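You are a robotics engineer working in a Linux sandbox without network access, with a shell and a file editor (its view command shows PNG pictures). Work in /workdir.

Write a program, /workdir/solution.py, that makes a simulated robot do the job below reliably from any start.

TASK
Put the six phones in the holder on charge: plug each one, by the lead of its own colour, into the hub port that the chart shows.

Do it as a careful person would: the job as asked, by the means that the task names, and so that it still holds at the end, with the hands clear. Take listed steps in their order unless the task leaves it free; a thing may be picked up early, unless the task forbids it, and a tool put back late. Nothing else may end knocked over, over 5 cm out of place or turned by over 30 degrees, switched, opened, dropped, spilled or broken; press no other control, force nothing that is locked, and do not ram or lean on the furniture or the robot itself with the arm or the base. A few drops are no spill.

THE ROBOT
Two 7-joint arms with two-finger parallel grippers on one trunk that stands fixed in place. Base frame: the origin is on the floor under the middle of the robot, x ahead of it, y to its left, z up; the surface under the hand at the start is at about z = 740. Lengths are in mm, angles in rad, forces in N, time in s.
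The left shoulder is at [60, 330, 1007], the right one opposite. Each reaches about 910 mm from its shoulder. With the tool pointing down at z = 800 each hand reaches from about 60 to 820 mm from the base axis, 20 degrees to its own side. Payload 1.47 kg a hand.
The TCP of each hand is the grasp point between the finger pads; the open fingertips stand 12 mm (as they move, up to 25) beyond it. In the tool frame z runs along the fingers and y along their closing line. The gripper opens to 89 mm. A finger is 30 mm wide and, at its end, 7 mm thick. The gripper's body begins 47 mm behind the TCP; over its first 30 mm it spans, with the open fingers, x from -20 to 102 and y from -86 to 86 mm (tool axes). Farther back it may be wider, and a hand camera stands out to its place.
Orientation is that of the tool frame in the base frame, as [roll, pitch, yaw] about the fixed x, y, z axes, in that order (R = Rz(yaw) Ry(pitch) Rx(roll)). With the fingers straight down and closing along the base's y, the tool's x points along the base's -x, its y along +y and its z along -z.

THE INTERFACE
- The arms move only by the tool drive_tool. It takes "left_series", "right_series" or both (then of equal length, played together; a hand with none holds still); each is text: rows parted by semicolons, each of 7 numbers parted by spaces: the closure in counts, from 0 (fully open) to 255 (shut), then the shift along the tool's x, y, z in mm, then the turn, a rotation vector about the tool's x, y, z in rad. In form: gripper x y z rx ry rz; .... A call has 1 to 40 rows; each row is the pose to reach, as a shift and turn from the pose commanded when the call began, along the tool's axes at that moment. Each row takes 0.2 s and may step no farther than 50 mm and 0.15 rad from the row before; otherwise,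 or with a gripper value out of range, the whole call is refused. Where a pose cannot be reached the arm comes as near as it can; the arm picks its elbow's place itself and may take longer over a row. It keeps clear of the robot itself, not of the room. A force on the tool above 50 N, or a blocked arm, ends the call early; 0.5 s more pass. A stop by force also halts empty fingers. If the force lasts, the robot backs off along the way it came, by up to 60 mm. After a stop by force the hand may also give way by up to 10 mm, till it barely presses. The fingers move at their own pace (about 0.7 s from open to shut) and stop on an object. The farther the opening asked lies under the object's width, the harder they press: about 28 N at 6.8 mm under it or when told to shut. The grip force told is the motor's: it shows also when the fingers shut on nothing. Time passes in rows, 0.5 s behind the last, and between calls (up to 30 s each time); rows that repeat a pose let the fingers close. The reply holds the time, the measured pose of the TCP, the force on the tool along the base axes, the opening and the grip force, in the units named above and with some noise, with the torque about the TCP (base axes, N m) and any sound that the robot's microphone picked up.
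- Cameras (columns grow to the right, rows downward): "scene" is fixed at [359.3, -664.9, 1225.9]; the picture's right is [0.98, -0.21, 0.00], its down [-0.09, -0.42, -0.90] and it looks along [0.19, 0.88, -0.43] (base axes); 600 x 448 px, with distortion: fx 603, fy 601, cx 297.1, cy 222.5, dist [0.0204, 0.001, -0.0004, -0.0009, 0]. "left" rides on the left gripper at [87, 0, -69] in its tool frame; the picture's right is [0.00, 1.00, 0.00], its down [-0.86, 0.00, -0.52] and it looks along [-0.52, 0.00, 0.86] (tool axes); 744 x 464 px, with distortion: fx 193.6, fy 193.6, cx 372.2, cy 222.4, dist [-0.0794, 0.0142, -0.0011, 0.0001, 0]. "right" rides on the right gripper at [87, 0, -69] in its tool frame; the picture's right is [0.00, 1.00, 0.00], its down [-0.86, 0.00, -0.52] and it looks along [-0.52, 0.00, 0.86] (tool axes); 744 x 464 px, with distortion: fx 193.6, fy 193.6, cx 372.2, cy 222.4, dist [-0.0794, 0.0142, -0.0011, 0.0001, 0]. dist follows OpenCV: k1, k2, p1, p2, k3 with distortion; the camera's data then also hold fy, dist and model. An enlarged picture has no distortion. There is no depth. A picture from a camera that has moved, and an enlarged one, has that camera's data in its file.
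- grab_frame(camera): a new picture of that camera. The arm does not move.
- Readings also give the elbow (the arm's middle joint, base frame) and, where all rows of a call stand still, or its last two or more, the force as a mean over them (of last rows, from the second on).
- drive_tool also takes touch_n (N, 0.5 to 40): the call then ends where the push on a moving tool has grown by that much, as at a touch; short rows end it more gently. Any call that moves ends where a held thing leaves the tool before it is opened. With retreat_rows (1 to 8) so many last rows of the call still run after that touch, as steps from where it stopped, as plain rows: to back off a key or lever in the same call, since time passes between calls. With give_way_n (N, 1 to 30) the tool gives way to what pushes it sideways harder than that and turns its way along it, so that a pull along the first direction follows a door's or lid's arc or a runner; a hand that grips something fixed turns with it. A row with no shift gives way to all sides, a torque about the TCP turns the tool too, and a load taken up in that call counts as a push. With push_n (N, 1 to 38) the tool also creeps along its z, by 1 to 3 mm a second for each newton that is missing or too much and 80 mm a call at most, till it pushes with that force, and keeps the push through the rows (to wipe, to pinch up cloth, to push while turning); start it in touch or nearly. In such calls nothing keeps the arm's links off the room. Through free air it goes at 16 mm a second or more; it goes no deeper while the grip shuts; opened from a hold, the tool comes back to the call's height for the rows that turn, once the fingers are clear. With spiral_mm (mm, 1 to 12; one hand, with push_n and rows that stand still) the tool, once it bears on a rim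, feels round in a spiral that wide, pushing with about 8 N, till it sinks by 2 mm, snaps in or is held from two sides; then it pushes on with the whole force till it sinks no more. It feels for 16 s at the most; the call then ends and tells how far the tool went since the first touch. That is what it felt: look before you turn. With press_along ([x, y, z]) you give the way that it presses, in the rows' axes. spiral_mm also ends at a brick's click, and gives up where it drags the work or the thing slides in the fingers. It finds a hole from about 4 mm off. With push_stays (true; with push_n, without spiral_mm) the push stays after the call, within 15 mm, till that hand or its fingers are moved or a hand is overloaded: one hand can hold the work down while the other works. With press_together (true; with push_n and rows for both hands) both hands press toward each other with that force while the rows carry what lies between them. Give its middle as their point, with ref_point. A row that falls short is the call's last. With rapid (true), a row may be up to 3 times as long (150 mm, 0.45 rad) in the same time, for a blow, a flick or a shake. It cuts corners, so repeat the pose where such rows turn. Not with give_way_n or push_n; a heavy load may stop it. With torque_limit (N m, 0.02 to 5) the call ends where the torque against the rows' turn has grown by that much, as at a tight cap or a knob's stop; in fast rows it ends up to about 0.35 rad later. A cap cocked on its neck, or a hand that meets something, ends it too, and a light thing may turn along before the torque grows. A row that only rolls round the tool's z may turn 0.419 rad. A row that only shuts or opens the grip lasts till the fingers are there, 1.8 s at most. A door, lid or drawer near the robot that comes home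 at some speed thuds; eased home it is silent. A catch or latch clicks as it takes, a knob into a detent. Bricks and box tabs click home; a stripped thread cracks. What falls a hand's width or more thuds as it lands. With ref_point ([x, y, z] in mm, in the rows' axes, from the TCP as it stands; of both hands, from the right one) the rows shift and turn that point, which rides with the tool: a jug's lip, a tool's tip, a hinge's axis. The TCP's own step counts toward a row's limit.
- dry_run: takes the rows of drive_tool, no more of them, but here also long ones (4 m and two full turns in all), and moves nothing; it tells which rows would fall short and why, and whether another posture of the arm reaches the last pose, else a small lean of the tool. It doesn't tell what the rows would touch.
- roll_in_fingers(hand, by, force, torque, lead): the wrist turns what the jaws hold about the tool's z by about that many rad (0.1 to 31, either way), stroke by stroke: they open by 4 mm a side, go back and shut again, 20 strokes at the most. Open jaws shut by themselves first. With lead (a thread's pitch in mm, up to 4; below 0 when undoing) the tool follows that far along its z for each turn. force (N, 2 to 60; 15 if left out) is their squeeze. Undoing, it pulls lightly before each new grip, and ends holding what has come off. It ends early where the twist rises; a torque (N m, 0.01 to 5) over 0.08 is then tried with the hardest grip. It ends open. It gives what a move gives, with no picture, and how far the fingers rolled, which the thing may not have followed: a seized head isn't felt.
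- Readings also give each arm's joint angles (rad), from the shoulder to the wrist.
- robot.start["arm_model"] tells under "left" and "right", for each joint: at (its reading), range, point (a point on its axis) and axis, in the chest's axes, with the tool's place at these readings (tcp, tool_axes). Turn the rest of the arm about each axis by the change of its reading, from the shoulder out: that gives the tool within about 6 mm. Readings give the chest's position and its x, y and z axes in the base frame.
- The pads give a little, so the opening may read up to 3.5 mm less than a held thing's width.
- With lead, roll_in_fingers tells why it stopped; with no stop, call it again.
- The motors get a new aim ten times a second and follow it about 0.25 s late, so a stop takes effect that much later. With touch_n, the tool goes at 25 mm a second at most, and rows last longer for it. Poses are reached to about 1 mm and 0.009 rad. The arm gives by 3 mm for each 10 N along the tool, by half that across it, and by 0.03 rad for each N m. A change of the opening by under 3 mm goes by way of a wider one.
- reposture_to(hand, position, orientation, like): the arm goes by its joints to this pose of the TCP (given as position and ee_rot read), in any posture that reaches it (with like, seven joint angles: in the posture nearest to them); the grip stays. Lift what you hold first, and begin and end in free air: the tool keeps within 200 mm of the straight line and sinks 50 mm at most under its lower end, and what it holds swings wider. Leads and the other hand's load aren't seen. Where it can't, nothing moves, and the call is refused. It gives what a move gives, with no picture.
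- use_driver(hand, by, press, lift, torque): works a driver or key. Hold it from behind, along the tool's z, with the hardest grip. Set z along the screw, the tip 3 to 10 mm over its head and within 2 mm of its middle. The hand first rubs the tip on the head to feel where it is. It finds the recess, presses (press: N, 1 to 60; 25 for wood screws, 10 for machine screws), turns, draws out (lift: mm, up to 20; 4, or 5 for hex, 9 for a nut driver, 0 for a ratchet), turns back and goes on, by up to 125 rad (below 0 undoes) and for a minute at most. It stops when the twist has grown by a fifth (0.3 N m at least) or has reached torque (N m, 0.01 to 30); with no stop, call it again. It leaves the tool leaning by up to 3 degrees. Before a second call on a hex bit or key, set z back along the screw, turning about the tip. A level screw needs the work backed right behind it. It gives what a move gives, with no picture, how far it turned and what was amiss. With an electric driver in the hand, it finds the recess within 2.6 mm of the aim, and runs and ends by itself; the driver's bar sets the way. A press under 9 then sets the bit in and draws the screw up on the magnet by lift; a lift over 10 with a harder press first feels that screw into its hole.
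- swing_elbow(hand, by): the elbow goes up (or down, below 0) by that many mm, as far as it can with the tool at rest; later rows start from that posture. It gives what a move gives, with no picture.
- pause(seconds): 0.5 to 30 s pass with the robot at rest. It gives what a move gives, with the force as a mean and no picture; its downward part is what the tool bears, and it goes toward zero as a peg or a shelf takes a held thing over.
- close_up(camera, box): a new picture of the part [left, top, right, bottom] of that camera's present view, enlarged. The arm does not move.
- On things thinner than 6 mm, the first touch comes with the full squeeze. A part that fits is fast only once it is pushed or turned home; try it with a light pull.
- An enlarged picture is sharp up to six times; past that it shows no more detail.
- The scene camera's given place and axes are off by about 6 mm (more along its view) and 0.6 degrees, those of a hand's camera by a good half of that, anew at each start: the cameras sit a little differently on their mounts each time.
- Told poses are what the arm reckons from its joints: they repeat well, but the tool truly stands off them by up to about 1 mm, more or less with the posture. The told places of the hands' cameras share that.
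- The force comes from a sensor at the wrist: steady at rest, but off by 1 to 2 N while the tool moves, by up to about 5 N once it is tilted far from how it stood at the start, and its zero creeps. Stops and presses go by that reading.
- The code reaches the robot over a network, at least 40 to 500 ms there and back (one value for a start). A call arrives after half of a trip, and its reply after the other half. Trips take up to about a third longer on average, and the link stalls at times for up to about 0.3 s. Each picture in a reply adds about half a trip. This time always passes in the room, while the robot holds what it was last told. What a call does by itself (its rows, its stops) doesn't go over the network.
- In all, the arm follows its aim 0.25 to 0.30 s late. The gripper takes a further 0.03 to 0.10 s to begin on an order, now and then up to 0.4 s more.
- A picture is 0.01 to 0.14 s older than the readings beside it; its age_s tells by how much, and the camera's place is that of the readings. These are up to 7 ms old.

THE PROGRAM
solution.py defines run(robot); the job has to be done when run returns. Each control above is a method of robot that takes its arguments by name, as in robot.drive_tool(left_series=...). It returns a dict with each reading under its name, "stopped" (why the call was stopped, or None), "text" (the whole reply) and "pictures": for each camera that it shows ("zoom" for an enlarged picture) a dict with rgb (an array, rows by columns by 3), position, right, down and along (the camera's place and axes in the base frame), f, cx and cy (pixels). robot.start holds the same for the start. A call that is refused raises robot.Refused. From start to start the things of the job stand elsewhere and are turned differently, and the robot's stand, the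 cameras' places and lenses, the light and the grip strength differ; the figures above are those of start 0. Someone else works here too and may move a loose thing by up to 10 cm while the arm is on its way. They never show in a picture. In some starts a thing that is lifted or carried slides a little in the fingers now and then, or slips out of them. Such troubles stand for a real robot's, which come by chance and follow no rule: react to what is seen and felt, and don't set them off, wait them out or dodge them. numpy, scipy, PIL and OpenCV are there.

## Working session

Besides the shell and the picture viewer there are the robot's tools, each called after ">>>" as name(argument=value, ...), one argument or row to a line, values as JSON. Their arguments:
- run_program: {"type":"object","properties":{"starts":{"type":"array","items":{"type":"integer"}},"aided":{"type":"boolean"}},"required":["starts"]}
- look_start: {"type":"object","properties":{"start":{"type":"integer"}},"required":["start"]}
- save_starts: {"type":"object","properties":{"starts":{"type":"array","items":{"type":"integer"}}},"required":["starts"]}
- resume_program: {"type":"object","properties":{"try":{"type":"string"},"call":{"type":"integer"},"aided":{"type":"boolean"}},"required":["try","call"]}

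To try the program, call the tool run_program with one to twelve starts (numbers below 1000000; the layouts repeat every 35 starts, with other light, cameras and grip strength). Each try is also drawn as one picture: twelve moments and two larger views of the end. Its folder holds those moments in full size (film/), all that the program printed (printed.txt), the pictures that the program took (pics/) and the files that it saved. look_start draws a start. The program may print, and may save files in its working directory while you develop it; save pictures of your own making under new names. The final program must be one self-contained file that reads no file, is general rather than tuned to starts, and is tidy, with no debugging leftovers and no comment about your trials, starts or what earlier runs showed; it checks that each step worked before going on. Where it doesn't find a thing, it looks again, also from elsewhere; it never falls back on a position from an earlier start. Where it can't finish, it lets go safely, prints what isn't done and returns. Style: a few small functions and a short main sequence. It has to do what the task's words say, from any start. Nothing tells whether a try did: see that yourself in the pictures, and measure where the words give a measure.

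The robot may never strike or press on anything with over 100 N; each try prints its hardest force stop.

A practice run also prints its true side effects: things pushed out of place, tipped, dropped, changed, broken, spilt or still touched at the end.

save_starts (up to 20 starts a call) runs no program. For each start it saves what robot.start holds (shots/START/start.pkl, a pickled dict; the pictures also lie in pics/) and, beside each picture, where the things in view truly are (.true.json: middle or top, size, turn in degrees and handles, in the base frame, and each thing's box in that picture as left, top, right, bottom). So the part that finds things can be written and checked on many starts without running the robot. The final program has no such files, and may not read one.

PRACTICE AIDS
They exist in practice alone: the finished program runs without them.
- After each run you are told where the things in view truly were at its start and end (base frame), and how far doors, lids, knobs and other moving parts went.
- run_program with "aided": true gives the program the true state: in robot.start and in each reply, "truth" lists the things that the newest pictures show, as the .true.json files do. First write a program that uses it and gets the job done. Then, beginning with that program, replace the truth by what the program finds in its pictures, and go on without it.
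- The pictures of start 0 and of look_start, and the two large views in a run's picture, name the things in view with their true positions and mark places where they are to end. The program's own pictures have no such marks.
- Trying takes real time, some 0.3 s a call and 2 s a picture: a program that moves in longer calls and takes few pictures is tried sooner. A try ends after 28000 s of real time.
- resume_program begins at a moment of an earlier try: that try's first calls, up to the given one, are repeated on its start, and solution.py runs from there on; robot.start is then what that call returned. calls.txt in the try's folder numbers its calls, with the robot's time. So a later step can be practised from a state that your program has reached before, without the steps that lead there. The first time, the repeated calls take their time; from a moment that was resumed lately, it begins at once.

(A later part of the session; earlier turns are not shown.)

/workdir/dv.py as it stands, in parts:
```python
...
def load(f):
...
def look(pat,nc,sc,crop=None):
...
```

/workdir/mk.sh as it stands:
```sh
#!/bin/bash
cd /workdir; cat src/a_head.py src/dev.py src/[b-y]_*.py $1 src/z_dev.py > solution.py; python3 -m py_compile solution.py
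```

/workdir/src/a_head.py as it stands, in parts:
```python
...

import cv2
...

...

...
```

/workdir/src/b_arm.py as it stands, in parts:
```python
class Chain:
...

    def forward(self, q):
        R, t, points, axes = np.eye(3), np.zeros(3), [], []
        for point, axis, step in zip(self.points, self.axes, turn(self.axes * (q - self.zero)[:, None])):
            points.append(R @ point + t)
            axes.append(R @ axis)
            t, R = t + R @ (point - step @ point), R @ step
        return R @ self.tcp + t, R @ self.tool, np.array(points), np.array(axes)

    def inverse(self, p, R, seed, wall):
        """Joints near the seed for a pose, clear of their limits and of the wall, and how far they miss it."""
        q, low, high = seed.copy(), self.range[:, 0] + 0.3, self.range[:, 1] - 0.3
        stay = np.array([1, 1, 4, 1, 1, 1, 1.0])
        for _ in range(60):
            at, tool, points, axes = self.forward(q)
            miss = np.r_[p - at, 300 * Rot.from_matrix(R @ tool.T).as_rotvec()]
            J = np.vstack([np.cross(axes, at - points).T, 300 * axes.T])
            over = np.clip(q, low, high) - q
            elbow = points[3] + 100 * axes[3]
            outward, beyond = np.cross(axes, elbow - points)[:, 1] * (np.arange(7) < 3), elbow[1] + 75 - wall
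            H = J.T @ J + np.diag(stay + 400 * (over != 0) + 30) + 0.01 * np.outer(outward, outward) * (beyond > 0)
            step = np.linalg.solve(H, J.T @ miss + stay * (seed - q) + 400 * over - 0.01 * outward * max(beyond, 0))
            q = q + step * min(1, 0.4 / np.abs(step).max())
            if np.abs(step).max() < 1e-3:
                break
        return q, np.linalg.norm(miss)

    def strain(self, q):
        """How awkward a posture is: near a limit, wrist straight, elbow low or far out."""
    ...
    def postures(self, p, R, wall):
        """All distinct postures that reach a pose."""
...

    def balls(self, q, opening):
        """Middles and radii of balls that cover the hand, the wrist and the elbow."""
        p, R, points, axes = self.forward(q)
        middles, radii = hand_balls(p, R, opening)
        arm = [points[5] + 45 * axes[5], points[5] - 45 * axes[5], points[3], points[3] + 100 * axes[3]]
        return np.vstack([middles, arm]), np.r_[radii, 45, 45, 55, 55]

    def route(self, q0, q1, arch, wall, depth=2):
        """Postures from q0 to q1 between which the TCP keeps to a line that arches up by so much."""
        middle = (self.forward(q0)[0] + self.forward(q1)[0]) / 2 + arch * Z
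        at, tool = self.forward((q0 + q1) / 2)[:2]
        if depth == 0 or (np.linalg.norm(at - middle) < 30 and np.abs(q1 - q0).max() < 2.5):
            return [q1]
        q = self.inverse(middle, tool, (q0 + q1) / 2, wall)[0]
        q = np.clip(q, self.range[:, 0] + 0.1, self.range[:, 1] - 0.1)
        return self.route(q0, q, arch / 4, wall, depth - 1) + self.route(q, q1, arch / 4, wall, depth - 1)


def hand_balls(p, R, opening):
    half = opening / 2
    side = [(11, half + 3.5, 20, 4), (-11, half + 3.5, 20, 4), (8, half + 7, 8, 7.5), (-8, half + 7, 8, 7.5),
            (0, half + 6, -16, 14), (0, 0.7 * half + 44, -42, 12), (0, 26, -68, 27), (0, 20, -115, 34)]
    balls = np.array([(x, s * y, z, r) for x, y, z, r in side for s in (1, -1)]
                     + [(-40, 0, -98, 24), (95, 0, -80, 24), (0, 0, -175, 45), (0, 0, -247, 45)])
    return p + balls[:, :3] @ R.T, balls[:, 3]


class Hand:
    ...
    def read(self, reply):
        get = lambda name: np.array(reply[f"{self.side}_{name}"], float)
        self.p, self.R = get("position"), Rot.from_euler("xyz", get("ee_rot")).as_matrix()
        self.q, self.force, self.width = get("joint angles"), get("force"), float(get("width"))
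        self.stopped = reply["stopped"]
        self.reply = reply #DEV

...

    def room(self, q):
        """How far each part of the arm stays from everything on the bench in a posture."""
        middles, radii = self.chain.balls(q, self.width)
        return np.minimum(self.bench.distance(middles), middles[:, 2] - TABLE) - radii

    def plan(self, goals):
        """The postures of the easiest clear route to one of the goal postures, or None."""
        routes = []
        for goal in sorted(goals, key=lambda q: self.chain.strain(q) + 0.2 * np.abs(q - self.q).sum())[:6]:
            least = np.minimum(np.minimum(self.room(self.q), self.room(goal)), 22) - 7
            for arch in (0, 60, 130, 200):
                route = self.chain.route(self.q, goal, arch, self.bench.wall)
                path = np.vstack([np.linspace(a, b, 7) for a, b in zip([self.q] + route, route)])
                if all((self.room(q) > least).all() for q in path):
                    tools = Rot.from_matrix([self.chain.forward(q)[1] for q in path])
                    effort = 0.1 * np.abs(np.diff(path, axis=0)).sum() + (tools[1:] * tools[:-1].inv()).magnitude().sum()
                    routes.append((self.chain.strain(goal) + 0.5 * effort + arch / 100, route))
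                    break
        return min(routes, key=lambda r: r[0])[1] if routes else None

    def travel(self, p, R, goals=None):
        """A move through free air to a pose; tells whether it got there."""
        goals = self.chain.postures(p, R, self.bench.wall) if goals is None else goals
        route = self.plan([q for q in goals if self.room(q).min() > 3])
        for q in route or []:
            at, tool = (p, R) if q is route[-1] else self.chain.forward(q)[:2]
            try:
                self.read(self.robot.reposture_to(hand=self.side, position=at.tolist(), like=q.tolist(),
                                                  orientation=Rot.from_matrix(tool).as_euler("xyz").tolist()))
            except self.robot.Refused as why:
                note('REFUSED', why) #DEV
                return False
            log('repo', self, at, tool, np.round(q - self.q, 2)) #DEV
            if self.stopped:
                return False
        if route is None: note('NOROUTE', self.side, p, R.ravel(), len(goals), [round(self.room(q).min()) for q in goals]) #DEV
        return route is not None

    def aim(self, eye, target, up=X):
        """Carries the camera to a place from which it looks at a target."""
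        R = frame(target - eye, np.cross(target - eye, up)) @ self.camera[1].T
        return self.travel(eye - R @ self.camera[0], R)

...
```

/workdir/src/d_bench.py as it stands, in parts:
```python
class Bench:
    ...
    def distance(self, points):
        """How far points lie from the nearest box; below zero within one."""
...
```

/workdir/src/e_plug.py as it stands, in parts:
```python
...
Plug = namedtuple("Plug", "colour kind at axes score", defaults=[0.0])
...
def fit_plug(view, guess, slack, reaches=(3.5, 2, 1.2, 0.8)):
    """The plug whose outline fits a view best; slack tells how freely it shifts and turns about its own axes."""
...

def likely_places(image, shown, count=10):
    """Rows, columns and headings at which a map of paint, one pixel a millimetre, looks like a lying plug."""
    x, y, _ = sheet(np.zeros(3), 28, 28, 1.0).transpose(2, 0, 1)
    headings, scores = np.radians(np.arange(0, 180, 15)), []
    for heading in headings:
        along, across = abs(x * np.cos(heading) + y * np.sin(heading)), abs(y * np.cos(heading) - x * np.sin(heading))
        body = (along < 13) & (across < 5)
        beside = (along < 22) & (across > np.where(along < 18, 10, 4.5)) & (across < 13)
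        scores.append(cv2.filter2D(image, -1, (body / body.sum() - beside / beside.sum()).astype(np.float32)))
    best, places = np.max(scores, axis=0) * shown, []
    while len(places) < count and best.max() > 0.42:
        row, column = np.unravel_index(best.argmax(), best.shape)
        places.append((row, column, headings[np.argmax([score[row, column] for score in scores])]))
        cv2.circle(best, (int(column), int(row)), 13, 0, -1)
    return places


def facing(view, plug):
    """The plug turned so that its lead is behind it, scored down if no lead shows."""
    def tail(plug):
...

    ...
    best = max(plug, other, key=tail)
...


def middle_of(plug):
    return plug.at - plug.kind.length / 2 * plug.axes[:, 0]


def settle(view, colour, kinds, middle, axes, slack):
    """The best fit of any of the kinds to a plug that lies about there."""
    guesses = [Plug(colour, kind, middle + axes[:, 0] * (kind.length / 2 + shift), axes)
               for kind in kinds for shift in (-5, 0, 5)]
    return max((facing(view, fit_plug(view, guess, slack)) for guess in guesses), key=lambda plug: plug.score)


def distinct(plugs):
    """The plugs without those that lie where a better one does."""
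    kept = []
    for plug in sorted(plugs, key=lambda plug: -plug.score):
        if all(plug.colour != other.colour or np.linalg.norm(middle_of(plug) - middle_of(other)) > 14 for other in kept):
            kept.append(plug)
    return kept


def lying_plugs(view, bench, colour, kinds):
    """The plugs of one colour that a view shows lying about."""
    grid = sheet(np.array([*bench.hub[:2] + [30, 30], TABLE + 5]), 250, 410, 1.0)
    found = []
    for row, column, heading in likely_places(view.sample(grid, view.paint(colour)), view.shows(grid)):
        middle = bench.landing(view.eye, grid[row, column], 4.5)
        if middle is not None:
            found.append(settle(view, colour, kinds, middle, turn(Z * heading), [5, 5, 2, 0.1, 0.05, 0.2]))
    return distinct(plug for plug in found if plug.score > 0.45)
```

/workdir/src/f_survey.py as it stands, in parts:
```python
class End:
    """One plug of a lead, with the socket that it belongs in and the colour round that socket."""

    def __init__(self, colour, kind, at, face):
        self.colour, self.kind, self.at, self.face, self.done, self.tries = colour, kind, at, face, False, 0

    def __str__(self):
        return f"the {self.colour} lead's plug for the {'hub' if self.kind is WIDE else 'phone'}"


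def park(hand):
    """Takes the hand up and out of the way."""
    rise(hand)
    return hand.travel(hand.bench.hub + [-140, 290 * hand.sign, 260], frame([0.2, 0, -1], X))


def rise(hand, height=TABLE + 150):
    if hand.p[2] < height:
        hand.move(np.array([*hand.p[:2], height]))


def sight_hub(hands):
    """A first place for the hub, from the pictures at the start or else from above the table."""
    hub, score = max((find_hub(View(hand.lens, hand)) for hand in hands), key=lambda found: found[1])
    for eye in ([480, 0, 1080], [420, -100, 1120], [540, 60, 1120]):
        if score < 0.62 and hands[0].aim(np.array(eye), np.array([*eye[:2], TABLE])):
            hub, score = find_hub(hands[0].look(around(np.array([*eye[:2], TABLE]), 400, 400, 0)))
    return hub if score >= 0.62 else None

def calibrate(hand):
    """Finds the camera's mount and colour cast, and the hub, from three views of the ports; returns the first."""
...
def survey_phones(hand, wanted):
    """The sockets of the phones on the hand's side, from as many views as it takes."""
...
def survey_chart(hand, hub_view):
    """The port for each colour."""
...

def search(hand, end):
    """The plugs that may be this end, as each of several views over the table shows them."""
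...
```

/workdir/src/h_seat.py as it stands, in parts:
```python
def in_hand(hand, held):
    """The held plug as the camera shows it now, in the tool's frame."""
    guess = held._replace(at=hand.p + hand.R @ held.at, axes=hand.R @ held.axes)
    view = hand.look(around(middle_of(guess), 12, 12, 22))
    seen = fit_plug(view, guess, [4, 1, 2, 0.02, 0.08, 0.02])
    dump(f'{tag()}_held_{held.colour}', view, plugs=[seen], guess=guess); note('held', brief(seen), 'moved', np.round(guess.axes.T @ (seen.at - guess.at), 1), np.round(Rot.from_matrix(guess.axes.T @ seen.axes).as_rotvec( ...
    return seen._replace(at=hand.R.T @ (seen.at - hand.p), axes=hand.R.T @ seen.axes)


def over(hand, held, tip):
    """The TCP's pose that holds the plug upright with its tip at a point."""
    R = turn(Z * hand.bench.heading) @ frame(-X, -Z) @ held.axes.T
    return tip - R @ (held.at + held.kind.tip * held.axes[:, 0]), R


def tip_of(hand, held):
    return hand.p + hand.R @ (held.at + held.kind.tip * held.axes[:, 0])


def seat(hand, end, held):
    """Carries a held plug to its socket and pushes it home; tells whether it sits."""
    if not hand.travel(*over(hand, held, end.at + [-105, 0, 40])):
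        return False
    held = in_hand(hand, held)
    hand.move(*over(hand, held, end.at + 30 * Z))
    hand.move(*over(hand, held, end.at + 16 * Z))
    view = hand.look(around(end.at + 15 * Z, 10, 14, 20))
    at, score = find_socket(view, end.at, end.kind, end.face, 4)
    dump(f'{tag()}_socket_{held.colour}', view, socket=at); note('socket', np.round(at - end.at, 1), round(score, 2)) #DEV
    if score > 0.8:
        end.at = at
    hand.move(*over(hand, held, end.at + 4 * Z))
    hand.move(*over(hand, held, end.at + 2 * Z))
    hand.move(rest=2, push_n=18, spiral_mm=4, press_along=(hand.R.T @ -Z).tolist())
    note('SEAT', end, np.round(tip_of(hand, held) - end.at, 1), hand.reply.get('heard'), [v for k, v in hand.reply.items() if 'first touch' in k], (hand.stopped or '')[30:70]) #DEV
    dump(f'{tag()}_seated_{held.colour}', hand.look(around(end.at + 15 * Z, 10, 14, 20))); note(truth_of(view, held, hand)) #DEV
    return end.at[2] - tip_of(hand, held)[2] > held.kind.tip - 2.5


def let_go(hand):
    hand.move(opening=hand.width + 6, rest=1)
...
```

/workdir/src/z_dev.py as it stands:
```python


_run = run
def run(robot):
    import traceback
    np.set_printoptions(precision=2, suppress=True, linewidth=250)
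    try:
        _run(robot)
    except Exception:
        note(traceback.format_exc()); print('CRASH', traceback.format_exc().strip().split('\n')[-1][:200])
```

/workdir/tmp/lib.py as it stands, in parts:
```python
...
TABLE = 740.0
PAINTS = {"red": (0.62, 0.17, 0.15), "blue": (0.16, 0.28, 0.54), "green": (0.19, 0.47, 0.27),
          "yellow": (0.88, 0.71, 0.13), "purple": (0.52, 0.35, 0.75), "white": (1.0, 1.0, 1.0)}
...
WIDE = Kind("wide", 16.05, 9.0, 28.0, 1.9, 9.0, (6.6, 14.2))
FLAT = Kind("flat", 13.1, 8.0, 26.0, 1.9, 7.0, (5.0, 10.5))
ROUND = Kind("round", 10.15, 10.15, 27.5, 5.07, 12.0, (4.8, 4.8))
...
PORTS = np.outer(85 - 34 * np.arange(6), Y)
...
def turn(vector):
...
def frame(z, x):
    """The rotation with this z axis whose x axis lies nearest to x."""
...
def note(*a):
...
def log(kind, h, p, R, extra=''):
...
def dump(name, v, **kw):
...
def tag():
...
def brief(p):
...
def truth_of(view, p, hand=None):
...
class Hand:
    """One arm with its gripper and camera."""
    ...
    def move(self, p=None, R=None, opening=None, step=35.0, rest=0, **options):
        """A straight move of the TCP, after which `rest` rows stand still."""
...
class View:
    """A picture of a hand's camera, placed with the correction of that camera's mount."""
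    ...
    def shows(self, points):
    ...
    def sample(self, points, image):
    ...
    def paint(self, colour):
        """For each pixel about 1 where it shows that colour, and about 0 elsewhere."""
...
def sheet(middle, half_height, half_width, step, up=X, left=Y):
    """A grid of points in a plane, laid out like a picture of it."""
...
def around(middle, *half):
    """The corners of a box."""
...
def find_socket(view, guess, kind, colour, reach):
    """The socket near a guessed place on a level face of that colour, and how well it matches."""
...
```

View /workdir/tmp/a.png

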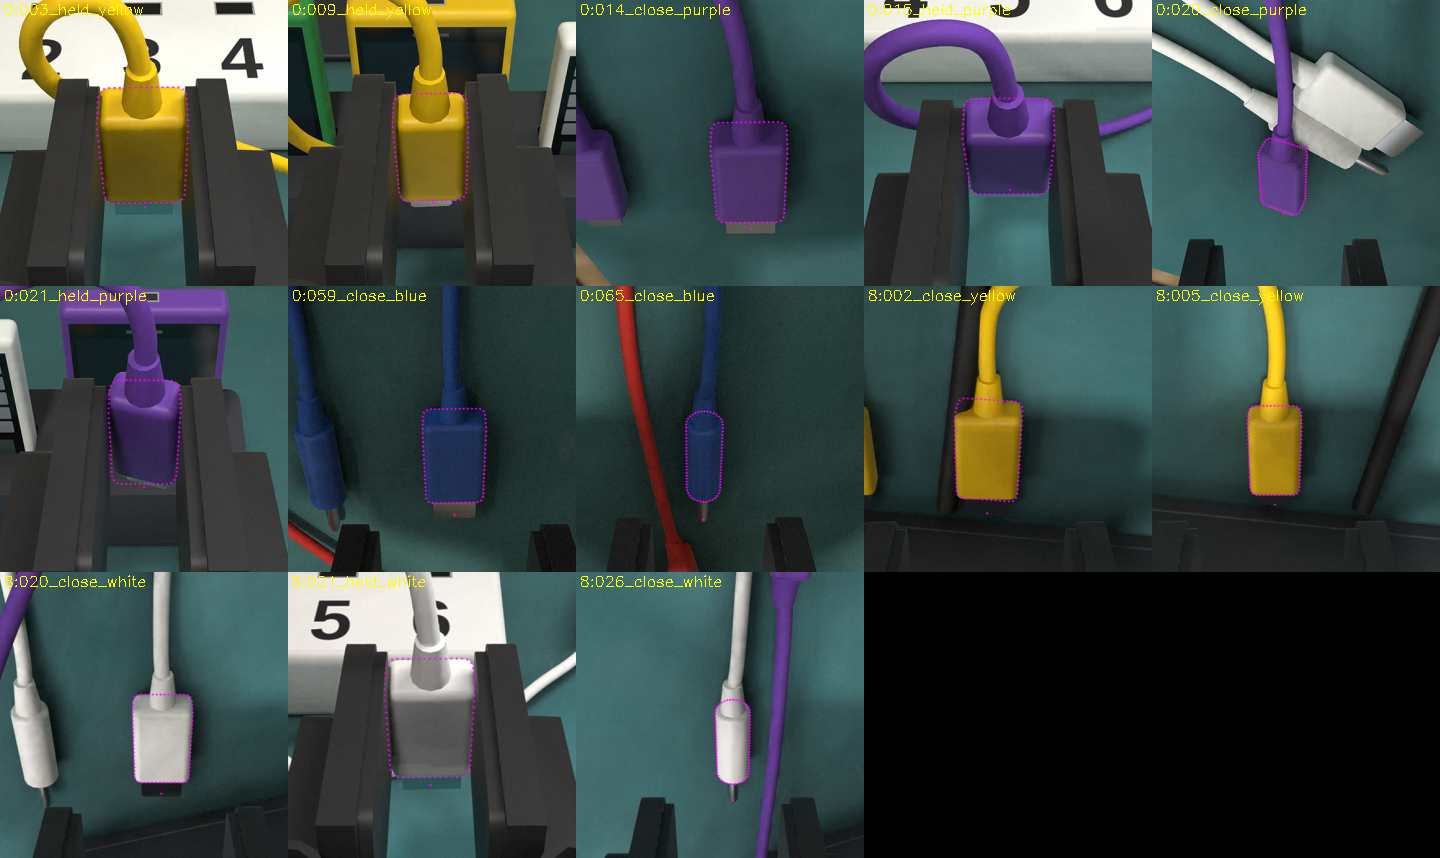

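```bash
cd /workdir && cp -r src tmp/src_v1
python3 - <<'E'
s=open('src/b_arm.py').read()
a=s.index("    def forward(self, q):"); b=s.index("    def inverse(")
s=s[:a]+'''    def forward(self, q):
        """The TCP, the tool's axes and each joint's point and axis, for one posture or an array of them."""
        steps = turn(((q - self.zero)[..., None] * self.axes).reshape(-1, 3)).reshape(*q.shape, 3, 3)
        R, t, points, axes = np.broadcast_to(np.eye(3), (*q.shape[:-1], 3, 3)), 0, [], []
        for point, axis, step in zip(self.points, self.axes, np.moveaxis(steps, -3, 0)):
            points.append(R @ point + t)
            axes.append(R @ axis)
            R = R @ step
            t = points[-1] - R @ point
        return R @ self.tcp + t, R @ self.tool, np.array(points), np.array(axes)

'''+s[b:]
a=s.index("    def balls(self, q, opening):"); b=s.index("def hand_balls")
s=s[:a]+'''    def balls(self, q, opening):
        """Middles and radii of balls that cover the hand, the wrist and the elbow."""
        p, R, points, axes = self.forward(q)
        middles, radii = hand_balls(p, R, opening)
        arm = np.stack([points[5] + 45 * axes[5], points[5] - 45 * axes[5], points[3], points[3] + 100 * axes[3]], -2)
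        return np.concatenate([middles, arm], -2), np.r_[radii, 45, 45, 55, 55]

    def effort(self, q0, q1):
        """How much the joints and the tool turn between two postures."""
        tools = Rot.from_matrix(self.forward(np.linspace(q0, q1, 9))[1])
        return 0.05 * np.abs(q1 - q0).sum() + 0.5 * (tools[1:] * tools[:-1].inv()).magnitude().sum()


def between(postures, count):
    """The postures with so many steps from each to the next."""
    return np.vstack([np.linspace(a, b, count, endpoint=False) for a, b in zip(postures, postures[1:])] + [postures[-1]])


'''+s[b:]
s=s.replace("    return p + balls[:, :3] @ R.T, balls[:, 3]","    return p[..., None, :] + balls[:, :3] @ R.swapaxes(-1, -2), balls[:, 3]")
a=s.index("    def room(self, q):"); b=s.index("    def aim(")
s=s[:a]+'''    def room(self, q):
        """How far each part of the arm stays from the solid things on the bench, and from the finished leads."""
        middles, radii = self.chain.balls(q, self.width)
        solid = np.minimum(distance(middles, self.bench.boxes), middles[..., 2] - TABLE)
        return np.array([solid, distance(middles, self.bench.arches)]) - radii

    def route(self, goal, arch):
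        """Postures on a clear way to a goal posture, on which the TCP arches up by about so much; or None."""
        shares, chain = np.linspace(0, 1, 7)[:, None], self.chain
        line = self.q + shares * (goal - self.q)
        start, finish = chain.forward(line[[0, -1]])[0]
        wanted = start + shares * (finish - start) + 4 * arch * shares * (1 - shares) * Z
        least = np.minimum(self.room(line[[0, -1]]).min(1, keepdims=True), 22) - 8
        bent = lambda v: line + np.pad(v.reshape(-1, 7), ((1, 1), (0, 0)))

        def costs(v):
            q = bent(v)
            tight = np.maximum(least + 6 - self.room(between(q, 3)), 0)
            beyond = q - np.clip(q, chain.range[:, 0] + 0.12, chain.range[:, 1] - 0.12)
            terms = np.diff(q, axis=0), (chain.forward(q)[0] - wanted) / 200, tight / 10, 10 * beyond
            return np.concatenate([term.ravel() for term in terms])

        def direct(q):
            stray = np.linalg.norm(chain.forward(np.linspace(q[0], q[-1], len(q)))[0] - chain.forward(q)[0], axis=1)
            return stray.max() < 35 and (self.room(np.linspace(q[0], q[-1], 6 * len(q))) > least).all()

        easy = direct(line) and np.linalg.norm(chain.forward(line)[0] - wanted, axis=1).max() < 45
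        q = line if easy else bent(least_squares(costs, np.zeros(35), max_nfev=12, ftol=0.01).x)
        route = []
        while len(q) > 1:
            stop = next((i for i in range(len(q) - 1, 0, -1) if direct(q[:i + 1])), None)
            if stop is None:
                return None
            route.append(q[stop])
            q = q[stop:]
        return route

    def reposture(self, q, pose=None, splits=3):
        """One move by the joints, in halves if it is refused as a whole; tells whether it got there."""
        p, R = pose or self.chain.forward(q)[:2]
        try:
            self.read(self.robot.reposture_to(hand=self.side, position=p.tolist(), like=q.tolist(),
                                              orientation=Rot.from_matrix(R).as_euler("xyz").tolist()))
        except self.robot.Refused:
            note('REFUSED', splits, self.q, q) #DEV
            return splits > 0 and self.reposture((self.q + q) / 2, None, splits - 1) and self.reposture(q, pose, splits - 1)
        log('repo', self, p, R, np.round(q - self.q, 2)) #DEV
        return not self.stopped

    def travel(self, p, R, goals=None):
        """A move through free air to a pose; tells whether it got there."""
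        goals = self.chain.postures(p, R, self.bench.wall) if goals is None else goals
        goals = [q for q in goals if self.room(q)[0].min() > 3]
        for goal in sorted(goals, key=lambda q: self.chain.strain(q) + self.chain.effort(self.q, q))[:3]:
            route = self.route(goal, 0) or self.route(goal, 150)
            if not route: note('NOROUTE', self.side, self.q, goal) #DEV
            if route and all(self.reposture(q) for q in route[:-1]) and self.reposture(goal, (p, R)):
                return True
        note('NOTRAVEL', self.side, p, R.ravel(), len(goals)) #DEV
        return False

'''+s[b:]
s=s.replace('''        self.stopped = reply["stopped"]
''','''        self.stopped, self.heard = reply["stopped"], reply.get("heard") or ""
''')
open('src/b_arm.py','w').write(s)

open('src/d_bench.py','w').write('''def distance(points, boxes):
    """How far points lie from the nearest of some boxes; below zero within one."""
    out = np.maximum(boxes[:, 0] - points[..., None, :], points[..., None, :] - boxes[:, 1])
    return (np.linalg.norm(np.maximum(out, 0), axis=-1) + np.minimum(out.max(-1), 0)).min(-1)


def block(top, low, high):
    """A box that stands on the floor, with its sides and top given from a point."""
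    return [[*(top[:2] + low), 0], top + high]


class Bench:
    """What stands on the table, as boxes: the solid things, and the arches of the finished leads."""

    def __init__(self):
        self.hub, self.heading, self.wall, self.leads = None, 0.0, 450.0, []
        self.boxes = self.arches = np.full((1, 2, 3), -1e4)

    def update(self):
        hub, tops = self.hub, np.array([lead.phone.at for lead in self.leads]).reshape(-1, 3)
        self.wall = hub[1] + 435
        boxes = [block(hub, [-41, -107], [31, 107, 0]), block(hub, [130, -229], [192, 229, 16]),
                 block(hub, [275, -330], [900, 900, 900]), block(hub, [-900, 435], [900, 900, 900]),
                 block(hub, [-170, -900], [900, -350, -5])]
        boxes += [block(top, [-8, -38], [8, 38, 0]) for top in tops]
        for way in (1, -1):
            if ((tops[:, 1] - hub[1]) * way > 0).sum() < len(PAINTS) / 2:
                boxes.append(block(hub + 112 * way * Y, [150, -112], [172, 112, 102]))
        boxes += [block(end.at, [-6, -8], [6, 8, 45]) for lead in self.leads for end in lead.ends if end.done]
        arches = [block(at, [-35, -40], [35, 40, 85]) for lead in self.leads if lead.done
                  for at in np.linspace(lead.port.at, lead.phone.at, 3)]
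        self.boxes, self.arches = np.array(boxes), np.array(arches or boxes[:1])

    def landing(self, eye, point, height):
        """Where a thing of that height would lie if it shows in line with a point; None if it would hang."""
        levels = np.arange(TABLE + 70, TABLE - 0.5, -1.0)
        line = eye + (point - eye) * ((levels + height - eye[2]) / (point[2] - eye[2]))[:, None]
        inside = np.r_[distance(line - height * Z, self.boxes) < 0, True]
        at = line[max(inside.argmax() - 1, 0)]
        resting = at[2] < TABLE + 1 + height or distance(at - (height + 2) * Z, self.boxes) < -0.5
        return at if resting and distance(np.linspace(at + 3 * Z, eye, 80), self.boxes).min() > 0 else None


''')
E
grep -n "w=1[0-9]\.\|w=9\." runs/013_start*/log.txt | grep "err=  F" | grep -v push_n | awk '{print $1,$4,$(NF-8)}' | head -0; grep -h -A3 "^touch" runs/013_start*/log.txt | grep -E "^touch|err=  F" | sed -E 's/.* (w=[0-9.]+).*/\1/' | paste - - | tr '\n' ';'
```

```text
touch [ 0.9 -0.6  0.7]	w=16.0;touch [0.5 0.3 0.8]	w=13.3;touch [0.4 0.4 0. ]	w=16.0;touch [0.4 1.  5.2]	w=13.9;touch [1.1 0.2 0.4]	w=16.0;touch [0.  0.2 1. ]	w=13.3;touch [-0.3 -0.9  0.6]	w=16.0;touch [-0.1  0.5 -0.3]	w=16.0;touch [0.8 0.8 3.8]	w=9.5;touch [0.7 0.2 1.1]	w=16.1;touch [ 0.4 -0.1  1.4]	w=12.9;touch [-0.2 -0.1  0.7]	w=16.1;touch [-0.2  0.9  0.9]	w=13.3;touch [0.1 0.5 1.4]	w=16.1;touch [ 0.1 -0.1  6.1]	w=8.4;touch [ 0.5 -0.5  0.4]	w=16.1;
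```

```bash
cd /workdir && python3 - <<'E'
s=open('src/e_plug.py').read()
a=s.index("def facing("); 
s=s[:a]+'''def middle_of(plug):
    return plug.at - plug.kind.length / 2 * plug.axes[:, 0]


def level_axes(plug):
    """The plug's way on the table, the way across it, and up."""
    return frame(Z, plug.axes[:, 0])


def spans(plug):
    """How broad and how high the plug lies."""
    kind, (c, s) = plug.kind, abs(plug.axes[2, :0:-1])
    core = np.array([kind.width, kind.thick]) - 2 * kind.radius
    return core @ [[c, s], [s, c]] + 2 * kind.radius


def on_edge(plug):
    return plug.kind is not ROUND and abs(plug.axes[2, 1]) > 0.6


def facing(view, plug):
    """The plug turned so that its lead is behind it, scored down if no lead shows."""
    def tail(plug):
        strip = sheet(plug.at - (plug.kind.length + 11) * plug.axes[:, 0], 8, 2, 1.0, *level_axes(plug).T[:2])
        return view.sample(strip, view.paint(plug.colour)).max(1).mean()

    other = plug._replace(at=plug.at - plug.kind.length * plug.axes[:, 0], axes=plug.axes * [-1, -1, 1])
    best = max(plug, other, key=tail)
    filled = view.sample(sheet(middle_of(best), 11, 3, 1.0, *level_axes(best).T[:2]), view.paint(plug.colour)).mean()
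    return best._replace(score=best.score * min(1, 0.4 + tail(best)) * min(1, 0.3 + filled))


def settle(view, colour, kinds, middle, way):
    """The best fit of any of the kinds, flat or on edge, to a plug that lies about there."""
    fits = []
    for kind, roll, shift in itertools.product(kinds, (0, np.pi / 2), (-5, 0, 5)):
        if not (roll and kind is ROUND):
            raised = (view.eye - middle) / (view.eye - middle)[2] * (kind.width - kind.thick) / 2 * (roll > 0)
            guess = Plug(colour, kind, middle + raised + way * (kind.length / 2 + shift), frame(Z, way) @ turn(X * roll))
            fit = facing(view, fit_plug(view, guess, [5, 2, 5, 0.1, 0.2, 0.08] if roll else [5, 5, 2, 0.1, 0.08, 0.2]))
            fits.append(fit._replace(score=fit.score - 0.05 * (roll > 0)))
    return max(fits, key=lambda plug: plug.score)


def distinct(plugs):
    """The plugs without those that lie where a better one does."""
    kept = []
    for plug in sorted(plugs, key=lambda plug: -plug.score):
        if all(np.linalg.norm(middle_of(plug) - middle_of(other)) > 11 for other in kept):
            kept.append(plug)
    return kept


def lying_plugs(view, bench, colour, kinds):
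    """The plugs of one colour that a view shows lying about, the plainest first."""
    grid = sheet(np.array([*bench.hub[:2] + [30, 30], TABLE + 5]), 250, 410, 1.0)
    found = []
    for row, column, heading in likely_places(view.sample(grid, view.paint(colour)), view.shows(grid)):
        middle = bench.landing(view.eye, grid[row, column], 4.5)
        if middle is not None:
            found.append(settle(view, colour, kinds, middle, turn(Z * heading)[:, 0]))
    return distinct(plug for plug in found if plug.score > 0.35)


'''
s=s.replace("while len(places) < count and best.max() > 0.42:","while len(places) < count and best.max() > 0.33:").replace("def likely_places(image, shown, count=10):","def likely_places(image, shown, count=8):")
open('src/e_plug.py','w').write(s)

s=open('src/f_survey.py').read()
a=s.index("class End:"); b=s.index("def park(")
s='''class End:
    """One plug of a lead, with the socket that it belongs in and the colour round that socket."""

    def __init__(self, colour, kind, at, face):
        self.colour, self.kind, self.at, self.face, self.done = colour, kind, at, face, False

    def __str__(self):
        return f"the {self.colour} lead's plug for the {'hub' if self.kind is WIDE else 'phone'}"


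class Lead:
    """A lead with its two ends. The plug that waits is the round one or else the wide one: it may roll meanwhile."""

    def __init__(self, hand, colour, port, socket, kind):
        self.hand, self.colour, self.setbacks, self.tried, self.shams = hand, colour, 0, [], []
        self.port, self.phone = End(colour, WIDE, port, "white"), End(colour, kind, socket, colour)
        self.ends = [self.port, self.phone] if kind is ROUND else [self.phone, self.port]

    @property
    def loose(self):
        return [end for end in self.ends if not end.done]

    @property
    def done(self):
        return not self.loose


'''+s[b:]
a=s.index("def search(")
s=s[:a]+'''def search(lead):
    """The loose plugs of a lead, with the next one first, and the view that shows that one best."""
    hand, hub, kinds = lead.hand, lead.hand.bench.hub, [end.kind for end in lead.loose]
    best, found = 0, ([], None)
    for x, y in ((40, 160), (50, 280), (60, 30), (-110, 200), (-110, 0)):
        spot = hub + [x, y * hand.sign, -30]
        if best < 0.62 and hand.aim(spot + 300 * Z, spot - 40 * X):
            view = hand.look(around(spot + 30 * X, 130, 170, 0))
            plugs = [plug for plug in lying_plugs(view, hand.bench, lead.colour, kinds)
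                     if all(np.linalg.norm(plug.at - sham) > 12 for sham in lead.shams)]
            dump(f'{tag()}_search_{lead.colour}', view, plugs=plugs); note('search', x, y, [brief(p) for p in plugs[:3]]) #DEV
            plugs.sort(key=lambda plug: plug.kind is not kinds[0])
            if plugs and plugs[0].kind is kinds[0] and plugs[0].score > best:
                best, found = plugs[0].score, (plugs[:1] + [plug for plug in plugs if plug.kind is not kinds[0]][:1], view)
    return found


def covered(view, bench, points, colours):
    """The share of some points on the table on which a view shows one of the colours."""
    level = view.eye + (points - view.eye) * (bench.hub[2] - 8 - view.eye[2]) / (points[..., 2:] - view.eye[2])
    painted = np.max([view.sample(points, view.paint(colour)) for colour in colours], axis=0) > 0.6
    return (painted & (np.minimum(distance(level, bench.boxes), distance(points, bench.boxes)) > 5)).mean()


def crossed(lead, plugs, view):
    """Whether another loose lead lies where the fingers would come down on this lead's plugs."""
    bench = lead.hand.bench
    colours = [other.colour for other in bench.leads if other is not lead and not other.done]
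    zones = [sheet(plug.at - 18 * plug.axes[:, 0], 18, plug.kind.width / 2 + 11, 1.0, *level_axes(plug).T[:2])
             for plug in plugs if colours]
    note('crossed', [round(covered(view, bench, zone, colours), 3) for zone in zones]) #DEV
    return any(covered(view, bench, zone, colours) > 0.025 for zone in zones)


'''
open('src/f_survey.py','w').write(s)

open('src/g_pick.py','w').write('''# A grip: how far back from the plug's front, the camera over the lead (1) or over the tip (-1), its roll and lean.
Grip = namedtuple("Grip", "back way roll lean")
GRIPS = [Grip(*grip) for grip in itertools.product((0, 42), (1, -1), (0, 0.12, -0.12, 0.24, -0.24), (0.21, 0.32, 0.45))]
GRIPS = [grip._replace(lean=grip.lean * (grip.back == 0 and grip.way > 0 or 0)) if 0 else grip for grip in GRIPS]


def grip_pose(plug, grip):
    """The TCP's pose for a lying plug: leaning over its lead, with the fingers short of its front."""
    broad, high = spans(plug)
    R = turn(X * grip.roll) @ frame([np.sin(grip.lean), 0, -np.cos(grip.lean)], -grip.way * X)
    corners = around(24 * Z, 15, broad / 2 + 9, 0) @ R.T
    p = np.array([plug.kind.length / 2 - 3.5 - grip.back - corners[:, 0].max(), 24 * -R[1, 2], -high / 2 - corners[:, 2].min()])
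    return middle_of(plug) + level_axes(plug) @ p, level_axes(plug) @ R


def postures_for(hand, p, R, opening, margin):
    """Postures over a low pose of the hand, if that pose keeps so far from everything."""
    middles, radii = hand_balls(p + 3 * Z, R, opening)
    if (distance(middles, hand.bench.boxes) - radii).min() < margin:
        return []
    low = [q for q in hand.chain.postures(p, R, hand.bench.wall) if hand.room(q)[0, -4:].min() > 3]
    return [hand.chain.inverse(p + 110 * Z, R, q, hand.bench.wall)[0] for q in low]


def approach(hand, plug, grips):
    """Takes the hand over a plug for the first of the grips that is clear of everything; returns that grip."""
    for grip in grips:
        p, R = grip_pose(plug, grip)
        goals = postures_for(hand, p, R, spans(plug)[0] + 6, 1)
        if goals:
            note('grip', grip) #DEV
            if not hand.travel(p + 110 * Z, R, goals):
                return None
            hand.move(p + 45 * Z, R, opening=plug.kind.width + 14)
            return grip
    note('NOGRIP') #DEV
    return None


def close_look(lead, plug):
    """The plug as it shows from just above."""
    view = lead.hand.look(around(middle_of(plug), 36, 36, 0))
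    middle = middle_of(plug) - (view.eye - plug.at) / (view.eye - plug.at)[2] * (spans(plug)[1] - plug.kind.thick) / 2
    seen = settle(view, plug.colour, [end.kind for end in lead.loose], middle, level_axes(plug)[:, 0])
    dump(f'{tag()}_close_{plug.colour}', view, plugs=[seen]); note('close', brief(seen), 'moved', np.round(seen.at - plug.at, 1), truth_of(view, seen)) #DEV
    return seen


def touch_down(hand, p, R, **options):
    """Lowers the fingers to the table; returns how much higher than expected they met something."""
    hand.move(p + 14 * Z, R, rest=1, **options)
    hand.move(p - 4 * Z, R, step=3, touch_n=3)
    early = hand.p[2] - p[2]
    hand.move(np.array([*p[:2], hand.p[2] + 0.7]))
    note('touch', round(early, 1)) #DEV
    return early


def pick_up(lead, plug, grips):
    """Grips a lying plug and lifts it. Returns the grip, and the plug in the tool's frame if it is fit to plug in."""
    hand = lead.hand
    for _ in range(2):
        grip = approach(hand, plug, grips)
        if grip is None:
            return None, None
        first, plug = plug, close_look(lead, plug)
        if plug.kind is not first.kind or plug.score < 0.4:
            lead.shams.append(first.at)
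            return None, None
        if np.linalg.norm(plug.at - first.at) < 12 and plug.axes[:, 0] @ first.axes[:, 0] > 0.9:
            break
        rise(hand)
    early = touch_down(hand, *grip_pose(plug, grip), opening=spans(plug)[0] + 6)
    way = hand.R.T @ plug.axes[:, 0] * [1, 0, 1]
    held = plug._replace(at=hand.R.T @ (plug.at - hand.p) * [1, 0, 1], axes=frame(np.cross(way, Y), way))
    hand.move(opening=0, rest=1)
    hand.move(hand.p + 70 * Z, step=20)
    note('width', hand.width) #DEV
    if hand.width < 2:
        return None, None
    square = -1.0 < hand.width - plug.kind.width < 0.6 and early < 4.5
    return grip, held if square and grip.back == 0 and grip.way > 0 else None


def lay_down(lead, grip, plug, view):
    """Puts what the hand holds down in a clear place, pointing ahead; a plug that lay on edge is tipped over."""
    hand, bench = lead.hand, lead.hand.bench
    anchor = next((end.at for end in lead.ends if end.done), plug.at)
    colours = [colour for colour in PAINTS if colour != lead.colour]

    def cost(spot):
        cluttered = covered(view, bench, sheet(spot - 30 * X, 40, 30, 2.0), colours)
        again = sum(np.linalg.norm(spot - at) < 45 for at in lead.tried)
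        return np.linalg.norm(spot - anchor) / 100 + 30 * cluttered + again + 2 * (distance(spot, bench.arches) < 15)

    lead.tried.append(plug.at)
    grip = grip._replace(roll=0.55 * on_edge(plug) * (-1) ** len(lead.tried), lean=0.21)
    spots = [np.array([*bench.hub[:2] + [x, y * hand.sign], TABLE + 4]) for x in (105, 45) for y in range(0, 300, 35)]
    for spot in sorted(spots, key=cost):
        p, R = grip_pose(plug._replace(at=spot, axes=np.eye(3)), grip)
        goals = postures_for(hand, p, R, hand.width + 8, 8)
        if goals and hand.travel(p + 110 * Z, R, goals):
            note('LAY', np.round(spot - bench.hub), grip, round(cost(spot), 2)) #DEV
            touch_down(hand, p, R)
            break
    else:
        hand.move(np.array([*hand.p[:2], TABLE + 20]), step=5, touch_n=3)
    hand.move(opening=hand.width + 10, rest=1)


'''.replace("GRIPS = [grip._replace(lean=grip.lean * (grip.back == 0 and grip.way > 0 or 0)) if 0 else grip for grip in GRIPS]\n",""))

open('src/h_seat.py','w').write('''def in_hand(hand, held):
    """The held plug as the camera shows it now, in the tool's frame; None if it is gone or cocked."""
    guess = held._replace(at=hand.p + hand.R @ held.at, axes=hand.R @ held.axes)
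    view = hand.look(around(middle_of(guess), 12, 12, 22))
    guesses = [guess._replace(at=guess.at + guess.axes @ [shift, 0, 0]) for shift in (0, -5, 5)]
    fits = [fit_plug(view, start, [4, 1, 2, 0.02, 0.1, 0.02]) for start in guesses]
    seen = max(fits, key=lambda plug: plug.score)
    dump(f'{tag()}_held_{held.colour}', view, plugs=[seen], guess=guess); note('held', round(seen.score, 2), 'moved', np.round(guess.axes.T @ (seen.at - guess.at), 1), np.round(Rot.from_matrix(guess.axes.T @ seen.axes).as_rotvec(), 3), truth_of(view, seen)) #DEV
    if abs(hand.width - held.kind.width) > 1.5:
        return None
    return seen._replace(at=hand.R.T @ (seen.at - hand.p), axes=hand.R.T @ seen.axes)


def over(hand, held, tip):
    """The TCP's pose that holds the plug upright with its tip at a point."""
    R = turn(Z * hand.bench.heading) @ frame(-X, -Z) @ held.axes.T
    return tip - R @ (held.at + held.kind.tip * held.axes[:, 0]), R


def depth(hand, held, end):
    """How far the plug's tip is below the rim of its socket."""
    return (end.at - hand.p - hand.R @ (held.at + held.kind.tip * held.axes[:, 0]))[2]


def press(hand, force, **options):
    """Pushes the held plug down; tells whether it snapped in."""
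    hand.move(push_n=force, press_along=(hand.R.T @ -Z).tolist(), **options)
    note('  press', force, hand.heard, [v for k, v in hand.reply.items() if 'first touch' in k], (hand.stopped or '')[30:90]) #DEV
    return "snap" in hand.heard


def holds(hand):
    """Whether the plug withstands a light pull."""
    start = hand.p
    hand.move(start + 9 * Z, step=1.5, touch_n=4)
    note('pull', hand.p - start, hand.force, bool(hand.stopped)) #DEV
    return bool(hand.stopped)


def push_home(hand, end, held):
    """Feels for the socket under the plug and pushes it in, with a new grip if need be; tells whether it sits."""
    snapped = press(hand, 18, rest=2, spiral_mm=4)
    note('SEAT', end, round(depth(hand, held, end), 1), hand.heard, [v for k, v in hand.reply.items() if 'first touch' in k], (hand.stopped or '')[30:90]) #DEV
    if not snapped and depth(hand, held, end) > 4:
        hand.move(opening=hand.width + 5, rest=1)
        hand.move(hand.p + 3 * Z, rest=1)
        hand.move(opening=0, rest=1)
        snapped = press(hand, 24, rest=10)
        note('AGAIN', snapped, hand.width) #DEV
        if not snapped:
            hand.move(opening=hand.width + 5, rest=1)
            hand.move(opening=0, rest=1)
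            snapped = holds(hand)
    return snapped


def seat(hand, end, held):
    """Carries a held plug to its socket and plugs it in; tells whether it sits."""
    before = end.at + [-105, 0, 40]
    if not hand.travel(*over(hand, held, before)):
        return False
    for _ in range(3):
        held = in_hand(hand, held)
        if held is None:
            return False
        hand.move(*over(hand, held, end.at + 30 * Z))
        hand.move(*over(hand, held, end.at + 16 * Z))
        view = hand.look(around(end.at + 15 * Z, 10, 14, 20))
        at, score = find_socket(view, end.at, end.kind, end.face, 4)
        dump(f'{tag()}_socket_{held.colour}', view, socket=at); note('socket', np.round(at - end.at, 1), round(score, 2)) #DEV
        if score > 0.8:
            end.at = at
        hand.move(*over(hand, held, end.at + 4 * Z))
        hand.move(*over(hand, held, end.at + 2 * Z))
        sits = push_home(hand, end, held)
        dump(f'{tag()}_seated_{held.colour}', hand.look(around(end.at + 15 * Z, 10, 14, 20))); note(truth_of(view, held, hand)) #DEV
        if sits:
            return True
        hand.move(*over(hand, held, end.at + 30 * Z), step=10)
        hand.move(*over(hand, held, before))
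    return False


def let_go(hand):
    hand.move(opening=hand.width + 6, rest=1)
    hand.move(hand.p - 70 * X + 12 * Z, step=20)


def connect(lead):
    """One try at plugging in the next end of a lead."""
    hand, end = lead.hand, lead.loose[0]
    note('=====', end, lead.setbacks, hand.reply['t'], 'call', _CALLS[0]) #DEV
    plugs, view = search(lead)
    if not plugs:
        lead.setbacks += 3
        lead.shams.clear()
    elif lead.setbacks == 0 and len(lead.loose) == 2 and crossed(lead, plugs, view):
        lead.setbacks += 3
    else:
        grip, held = pick_up(lead, plugs[0], [grip for grip in GRIPS if grip.back or lead.setbacks % 3 < 2])
        end.done = held is not None and seat(hand, end, held)
        if end.done:
            let_go(hand)
            hand.bench.update()
        elif grip and hand.width > 2:
            lay_down(lead, grip, plugs[0], view)
        lead.setbacks += not end.done
        rise(hand)
        hand.move(opening=89)
        dump(f'{tag()}_scene', View(hand.robot.grab_frame(camera='scene')['pictures']['scene'], hand)) #DEV


''')
open('src/y_main.py','w').write('''def survey(hands):
    """Finds the hub, the phones and the chart, and lists the leads from the middle outward, hand by hand."""
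    bench, phones = hands[0].bench, {}
    bench.hub = sight_hub(hands)
    bench.update()
    for hand, other in (hands, hands[::-1]):
        park(other)
        hub_view = calibrate(hand)
        phones[hand] = survey_phones(hand, 3)
    ports = survey_chart(hand, hub_view)
    for hand in hands[::-1]:
        for colour, socket in sorted(phones[hand].items(), key=lambda item: item[1][0][1] * hand.sign):
            bench.leads.append(Lead(hand, colour, ports[colour], *socket))
    bench.update()


def run(robot):
    bench = Bench()
    hands = [Hand(robot, side, bench) for side in ("left", "right")]
    survey(hands)
    busy = hands[1]
    while todo := [lead for lead in bench.leads if not lead.done and lead.setbacks < 9]:
        lead = min(todo, key=lambda lead: (lead.setbacks // 3, lead.hand is not busy))
        if lead.hand is not busy:
            park(busy)
            busy = lead.hand
        connect(lead)
    park(busy)
    for lead in bench.leads:
        for end in lead.loose:
            print("Not done:", end)
''')
open('src/z_dev.py','w').write('''

_run = run
_CALLS = [0]
class _Count:
    def __init__(self, robot): self.r = robot; self.start = robot.start; self.Refused = robot.Refused
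    def __getattr__(self, name):
        def call(**kw):
            out = getattr(self.r, name)(**kw); _CALLS[0] += 1
            if out.get('heard') and 'snap' != out['heard']: note('HEARD', out['heard'])
            return out
        return call
def run(robot):
    import traceback
    np.set_printoptions(precision=2, suppress=True, linewidth=250)
    try:
        _run(_Count(robot))
    except Exception:
        note(traceback.format_exc()); print('CRASH', traceback.format_exc().strip().split('\\n')[-1][:200])
    note('END cpu', round(time.process_time()), 'real', round(time.time() - _T0))
''')
E
./mk.sh; cat > tmp/r2.py <<'E'
from dv import *
import time
lib.note=lambda *a:None; lib.log=lambda *a:None
class Rb: pass
def mk(st,side,hub):
    rb=Rb(); rb.start=pickle.load(open(f'shots/{st}/start.pkl','rb')); b=Bench(); b.hub=np.array(hub); h=Hand(rb,side,b)
    b.leads=[Lead(h,c,b.hub+PORTS[n-1],b.hub+[161,y,z],k) for c,k,y,z,n in (('red',FLAT,185,100,2),('blue',ROUND,111,84,1),('green',FLAT,37,100,4),('yellow',FLAT,-37,100,3),('white',ROUND,-111,84,6),('purple',FLAT,-185,100,5))]
    b.update(); return h
if __name__=='__main__':
    h=mk(8,'left',[543.7,30.8,774.7]); 
    for l in h.bench.leads[2:]:
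        for e in l.ends: e.done=True
    h.bench.update()
    for q0,at,yaw in (([-0.26,-0.15,0.57,2.4,-0.09,0.48,0.39],[697,350,744],35),([-0.26,-0.15,0.57,2.4,-0.09,0.48,0.39],[628,263,744],-21),([1.56,0.63,-1.35,2.09,1,0.42,-0.38],[628,263,744],-21)):
        h.q=np.array(q0); h.width=88.7
        pl=Plug('red',WIDE,np.array(at,float),turn(Z*np.radians(yaw)))
        for g in GRIPS:
            p,R=grip_pose(pl,g); goals=postures_for(h,p,R,22,1)
            if goals: break
        print(g,p)
        for goal in goals:
            t=time.time(); r=h.route(goal,0); print(goal,round(h.chain.strain(goal),2),round(h.chain.effort(h.q,goal),2),r and len(r),round(time.time()-t,2), r and [h.chain.forward(q)[0].round() for q in r])
    for f,c,k in (('013_start0/053_search_red','red',[FLAT]),('013_start0/054_search_red','red',[FLAT]),('013_start0/025_search_white','white',[WIDE,ROUND]),('013_start0/026_search_white','white',[WIDE,ROUND]),('013_start0/001_search_yellow','yellow',[WIDE,FLAT])):
        v=load(f'runs/{f}.pkl'); t=time.time(); print(f,[brief(p) for p in lying_plugs(v,mk(0,'left',[544.5,130,775]).bench,c,k)][:3],round(time.time()-t,1))
E
python3 tmp/r2.py
```

```text
Grip(back=0, way=1, roll=0, lean=0.21) [678.02 336.71 766.1 ]
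[ 0.3   0.49 -0.32  1.73  0.03  0.77 -2.53] 0.02 1.58 4 0.49 [array([521., 150., 936.]), array([604., 249., 903.]), array([653., 316., 889.]), array([678., 337., 876.])]
[ 0.55  0.55 -0.62  1.73  0.26  0.79 -2.67] 0.24 1.64 4 0.37 [array([520., 142., 930.]), array([605., 250., 903.]), array([654., 313., 887.]), array([678., 337., 876.])]
[ 0.35  1.21 -1.23  0.78 -2.09 -1.36  0.26] 1.13 2.1 None 0.42 None
Grip(back=0, way=1, roll=0, lean=0.21) [606.37 271.3  766.1 ]
[ 0.45  0.26 -0.38  2.07  0.25  0.64  2.68] 0.26 1.67 2 0.48 [array([536., 166., 917.]), array([606., 271., 876.])]
[ 0.82  0.34 -0.76  2.06  0.46  0.68  2.54] 0.12 1.72 3 0.53 [array([515., 139., 930.]), array([595., 258., 886.]), array([606., 271., 876.])]
Grip(back=0, way=1, roll=0, lean=0.21) [606.37 271.3  766.1 ]
[ 0.45  0.26 -0.38  2.07  0.25  0.64  2.68] 0.26 1.74 2 0.27 [array([622., 241., 900.]), array([606., 271., 876.])]
[ 0.82  0.34 -0.76  2.06  0.46  0.68  2.54] 0.12 1.68 1 0.01 [array([606., 271., 876.])]
013_start0/053_search_red ['red flat [698.5 382.  746.6] yaw=34 dip=0 roll=89 s=0.79', 'red flat [533.6 156.7 779.1] yaw=-93 dip=0 roll=-4 s=0.37'] 0.7
013_start0/054_search_red ['red flat [698.  382.  746.5] yaw=34 dip=1 roll=86 s=0.81'] 0.5
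013_start0/025_search_white ['white round [512.5 138.8 779.2] yaw=90 dip=0 roll=0 s=0.44', 'white round [573.   28.  779.5] yaw=-90 dip=1 roll=0 s=0.43', 'white round [641.8 -95.9 744.7] yaw=-5 dip=-0 roll=0 s=0.42'] 1.0
013_start0/026_search_white ['white wide [641.9 -98.  744.2] yaw=-6 dip=-0 roll=0 s=0.54', 'white round [ 639.3 -110.7  744.2] yaw=-4 dip=-0 roll=-0 s=0.48', 'white round [578.1  28.4 779.5] yaw=-53 dip=1 roll=1 s=0.43'] 0.8
013_start0/001_search_yellow ['yellow wide [656.9  93.  743.7] yaw=22 dip=1 roll=0 s=0.90', 'yellow flat [670.3  59.6 743.1] yaw=23 dip=1 roll=5 s=0.81'] 0.8
```

```bash
cd /workdir && python3 - <<'E'
s=open('src/e_plug.py').read()
s=s.replace("""    return distinct(plug for plug in found if plug.score > 0.35)""","""    least = lambda plug: 0.6 if colour == "white" and plug.at[2] > TABLE + 25 else 0.35
    return distinct(plug for plug in found if plug.score > least(plug))""")
open('src/e_plug.py','w').write(s)
E
./mk.sh; cat > sm.py <<'E'
"""summary of a run: python3 sm.py 015 [start ...] [-v]"""
import sys,glob,re
run=sys.argv[1]; v='-v' in sys.argv; want=[a for a in sys.argv[2:] if a!='-v']
for d in sorted(glob.glob(f'/workdir/runs/{run}_start*'),key=lambda d:int(d.split('start')[1])):
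    st=d.split('start')[1]
    if want and st not in want: continue
    try: L=open(d+'/log.txt').read()
    except OSError: print(st,'no log'); continue
    parts=L.split('===== '); out=[]
    flags=lambda p:[k+(f'x{p.count(k)}' if p.count(k)>1 else '') for k in ('REFUSED','NOROUTE','NOTRAVEL','NOGRIP','LAY','AGAIN','HEARD','Traceback','CHECKFAIL','FORCE') if k in p]
    if flags(parts[0]): out.append('survey:'+','.join(flags(parts[0])))
    ok=0
    for p in parts[1:]:
        m=re.match(r"the (\w+) lead's plug for the (\w+) (\d+) ([\d.]+) call (\d+)",p)
        if not m: continue
        name=f'{m[1]}-{m[2]}@{m[5]}'; f=flags(p); seats=re.findall(r'^SEAT.*? (-?[\d.]+) (\w*) ',p,re.M); ns=p.count('\nsearch')
        good=len(seats)==1 and seats[0][1]=='snap'; ok+=any(s[1]=='snap' for s in seats)
        t=re.findall(r'^touch (\S+)',p,re.M); w=re.findall(r'^width (\S+)',p,re.M); c=re.findall(r'^close \w+ (\w+) (\[.*?\]) (yaw=\S+ dip=\S+ roll=\S+ s=\S+)',p,re.M)
        f2=[x for x in f if not x.startswith('REFUSED')]
        if v or not good or f2 or ns>1 or float(t[0])>2.5:
            out.append(f"{name} srch{ns} {' | '.join(x[2] for x in c)} t={','.join(t)} w={','.join(w)} seat={[' '.join(s) for s in seats]} {' '.join(f)}"+(' postponed' if not c and 'crossed' in p and not f else ''))
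    print(f'## {st}: snaps {ok}', 'refusals', L.count('REFUSED'), *re.findall(r'^END.*',L,re.M)); [print('   ',o) for o in out]
E
```

```text
(no output)
```

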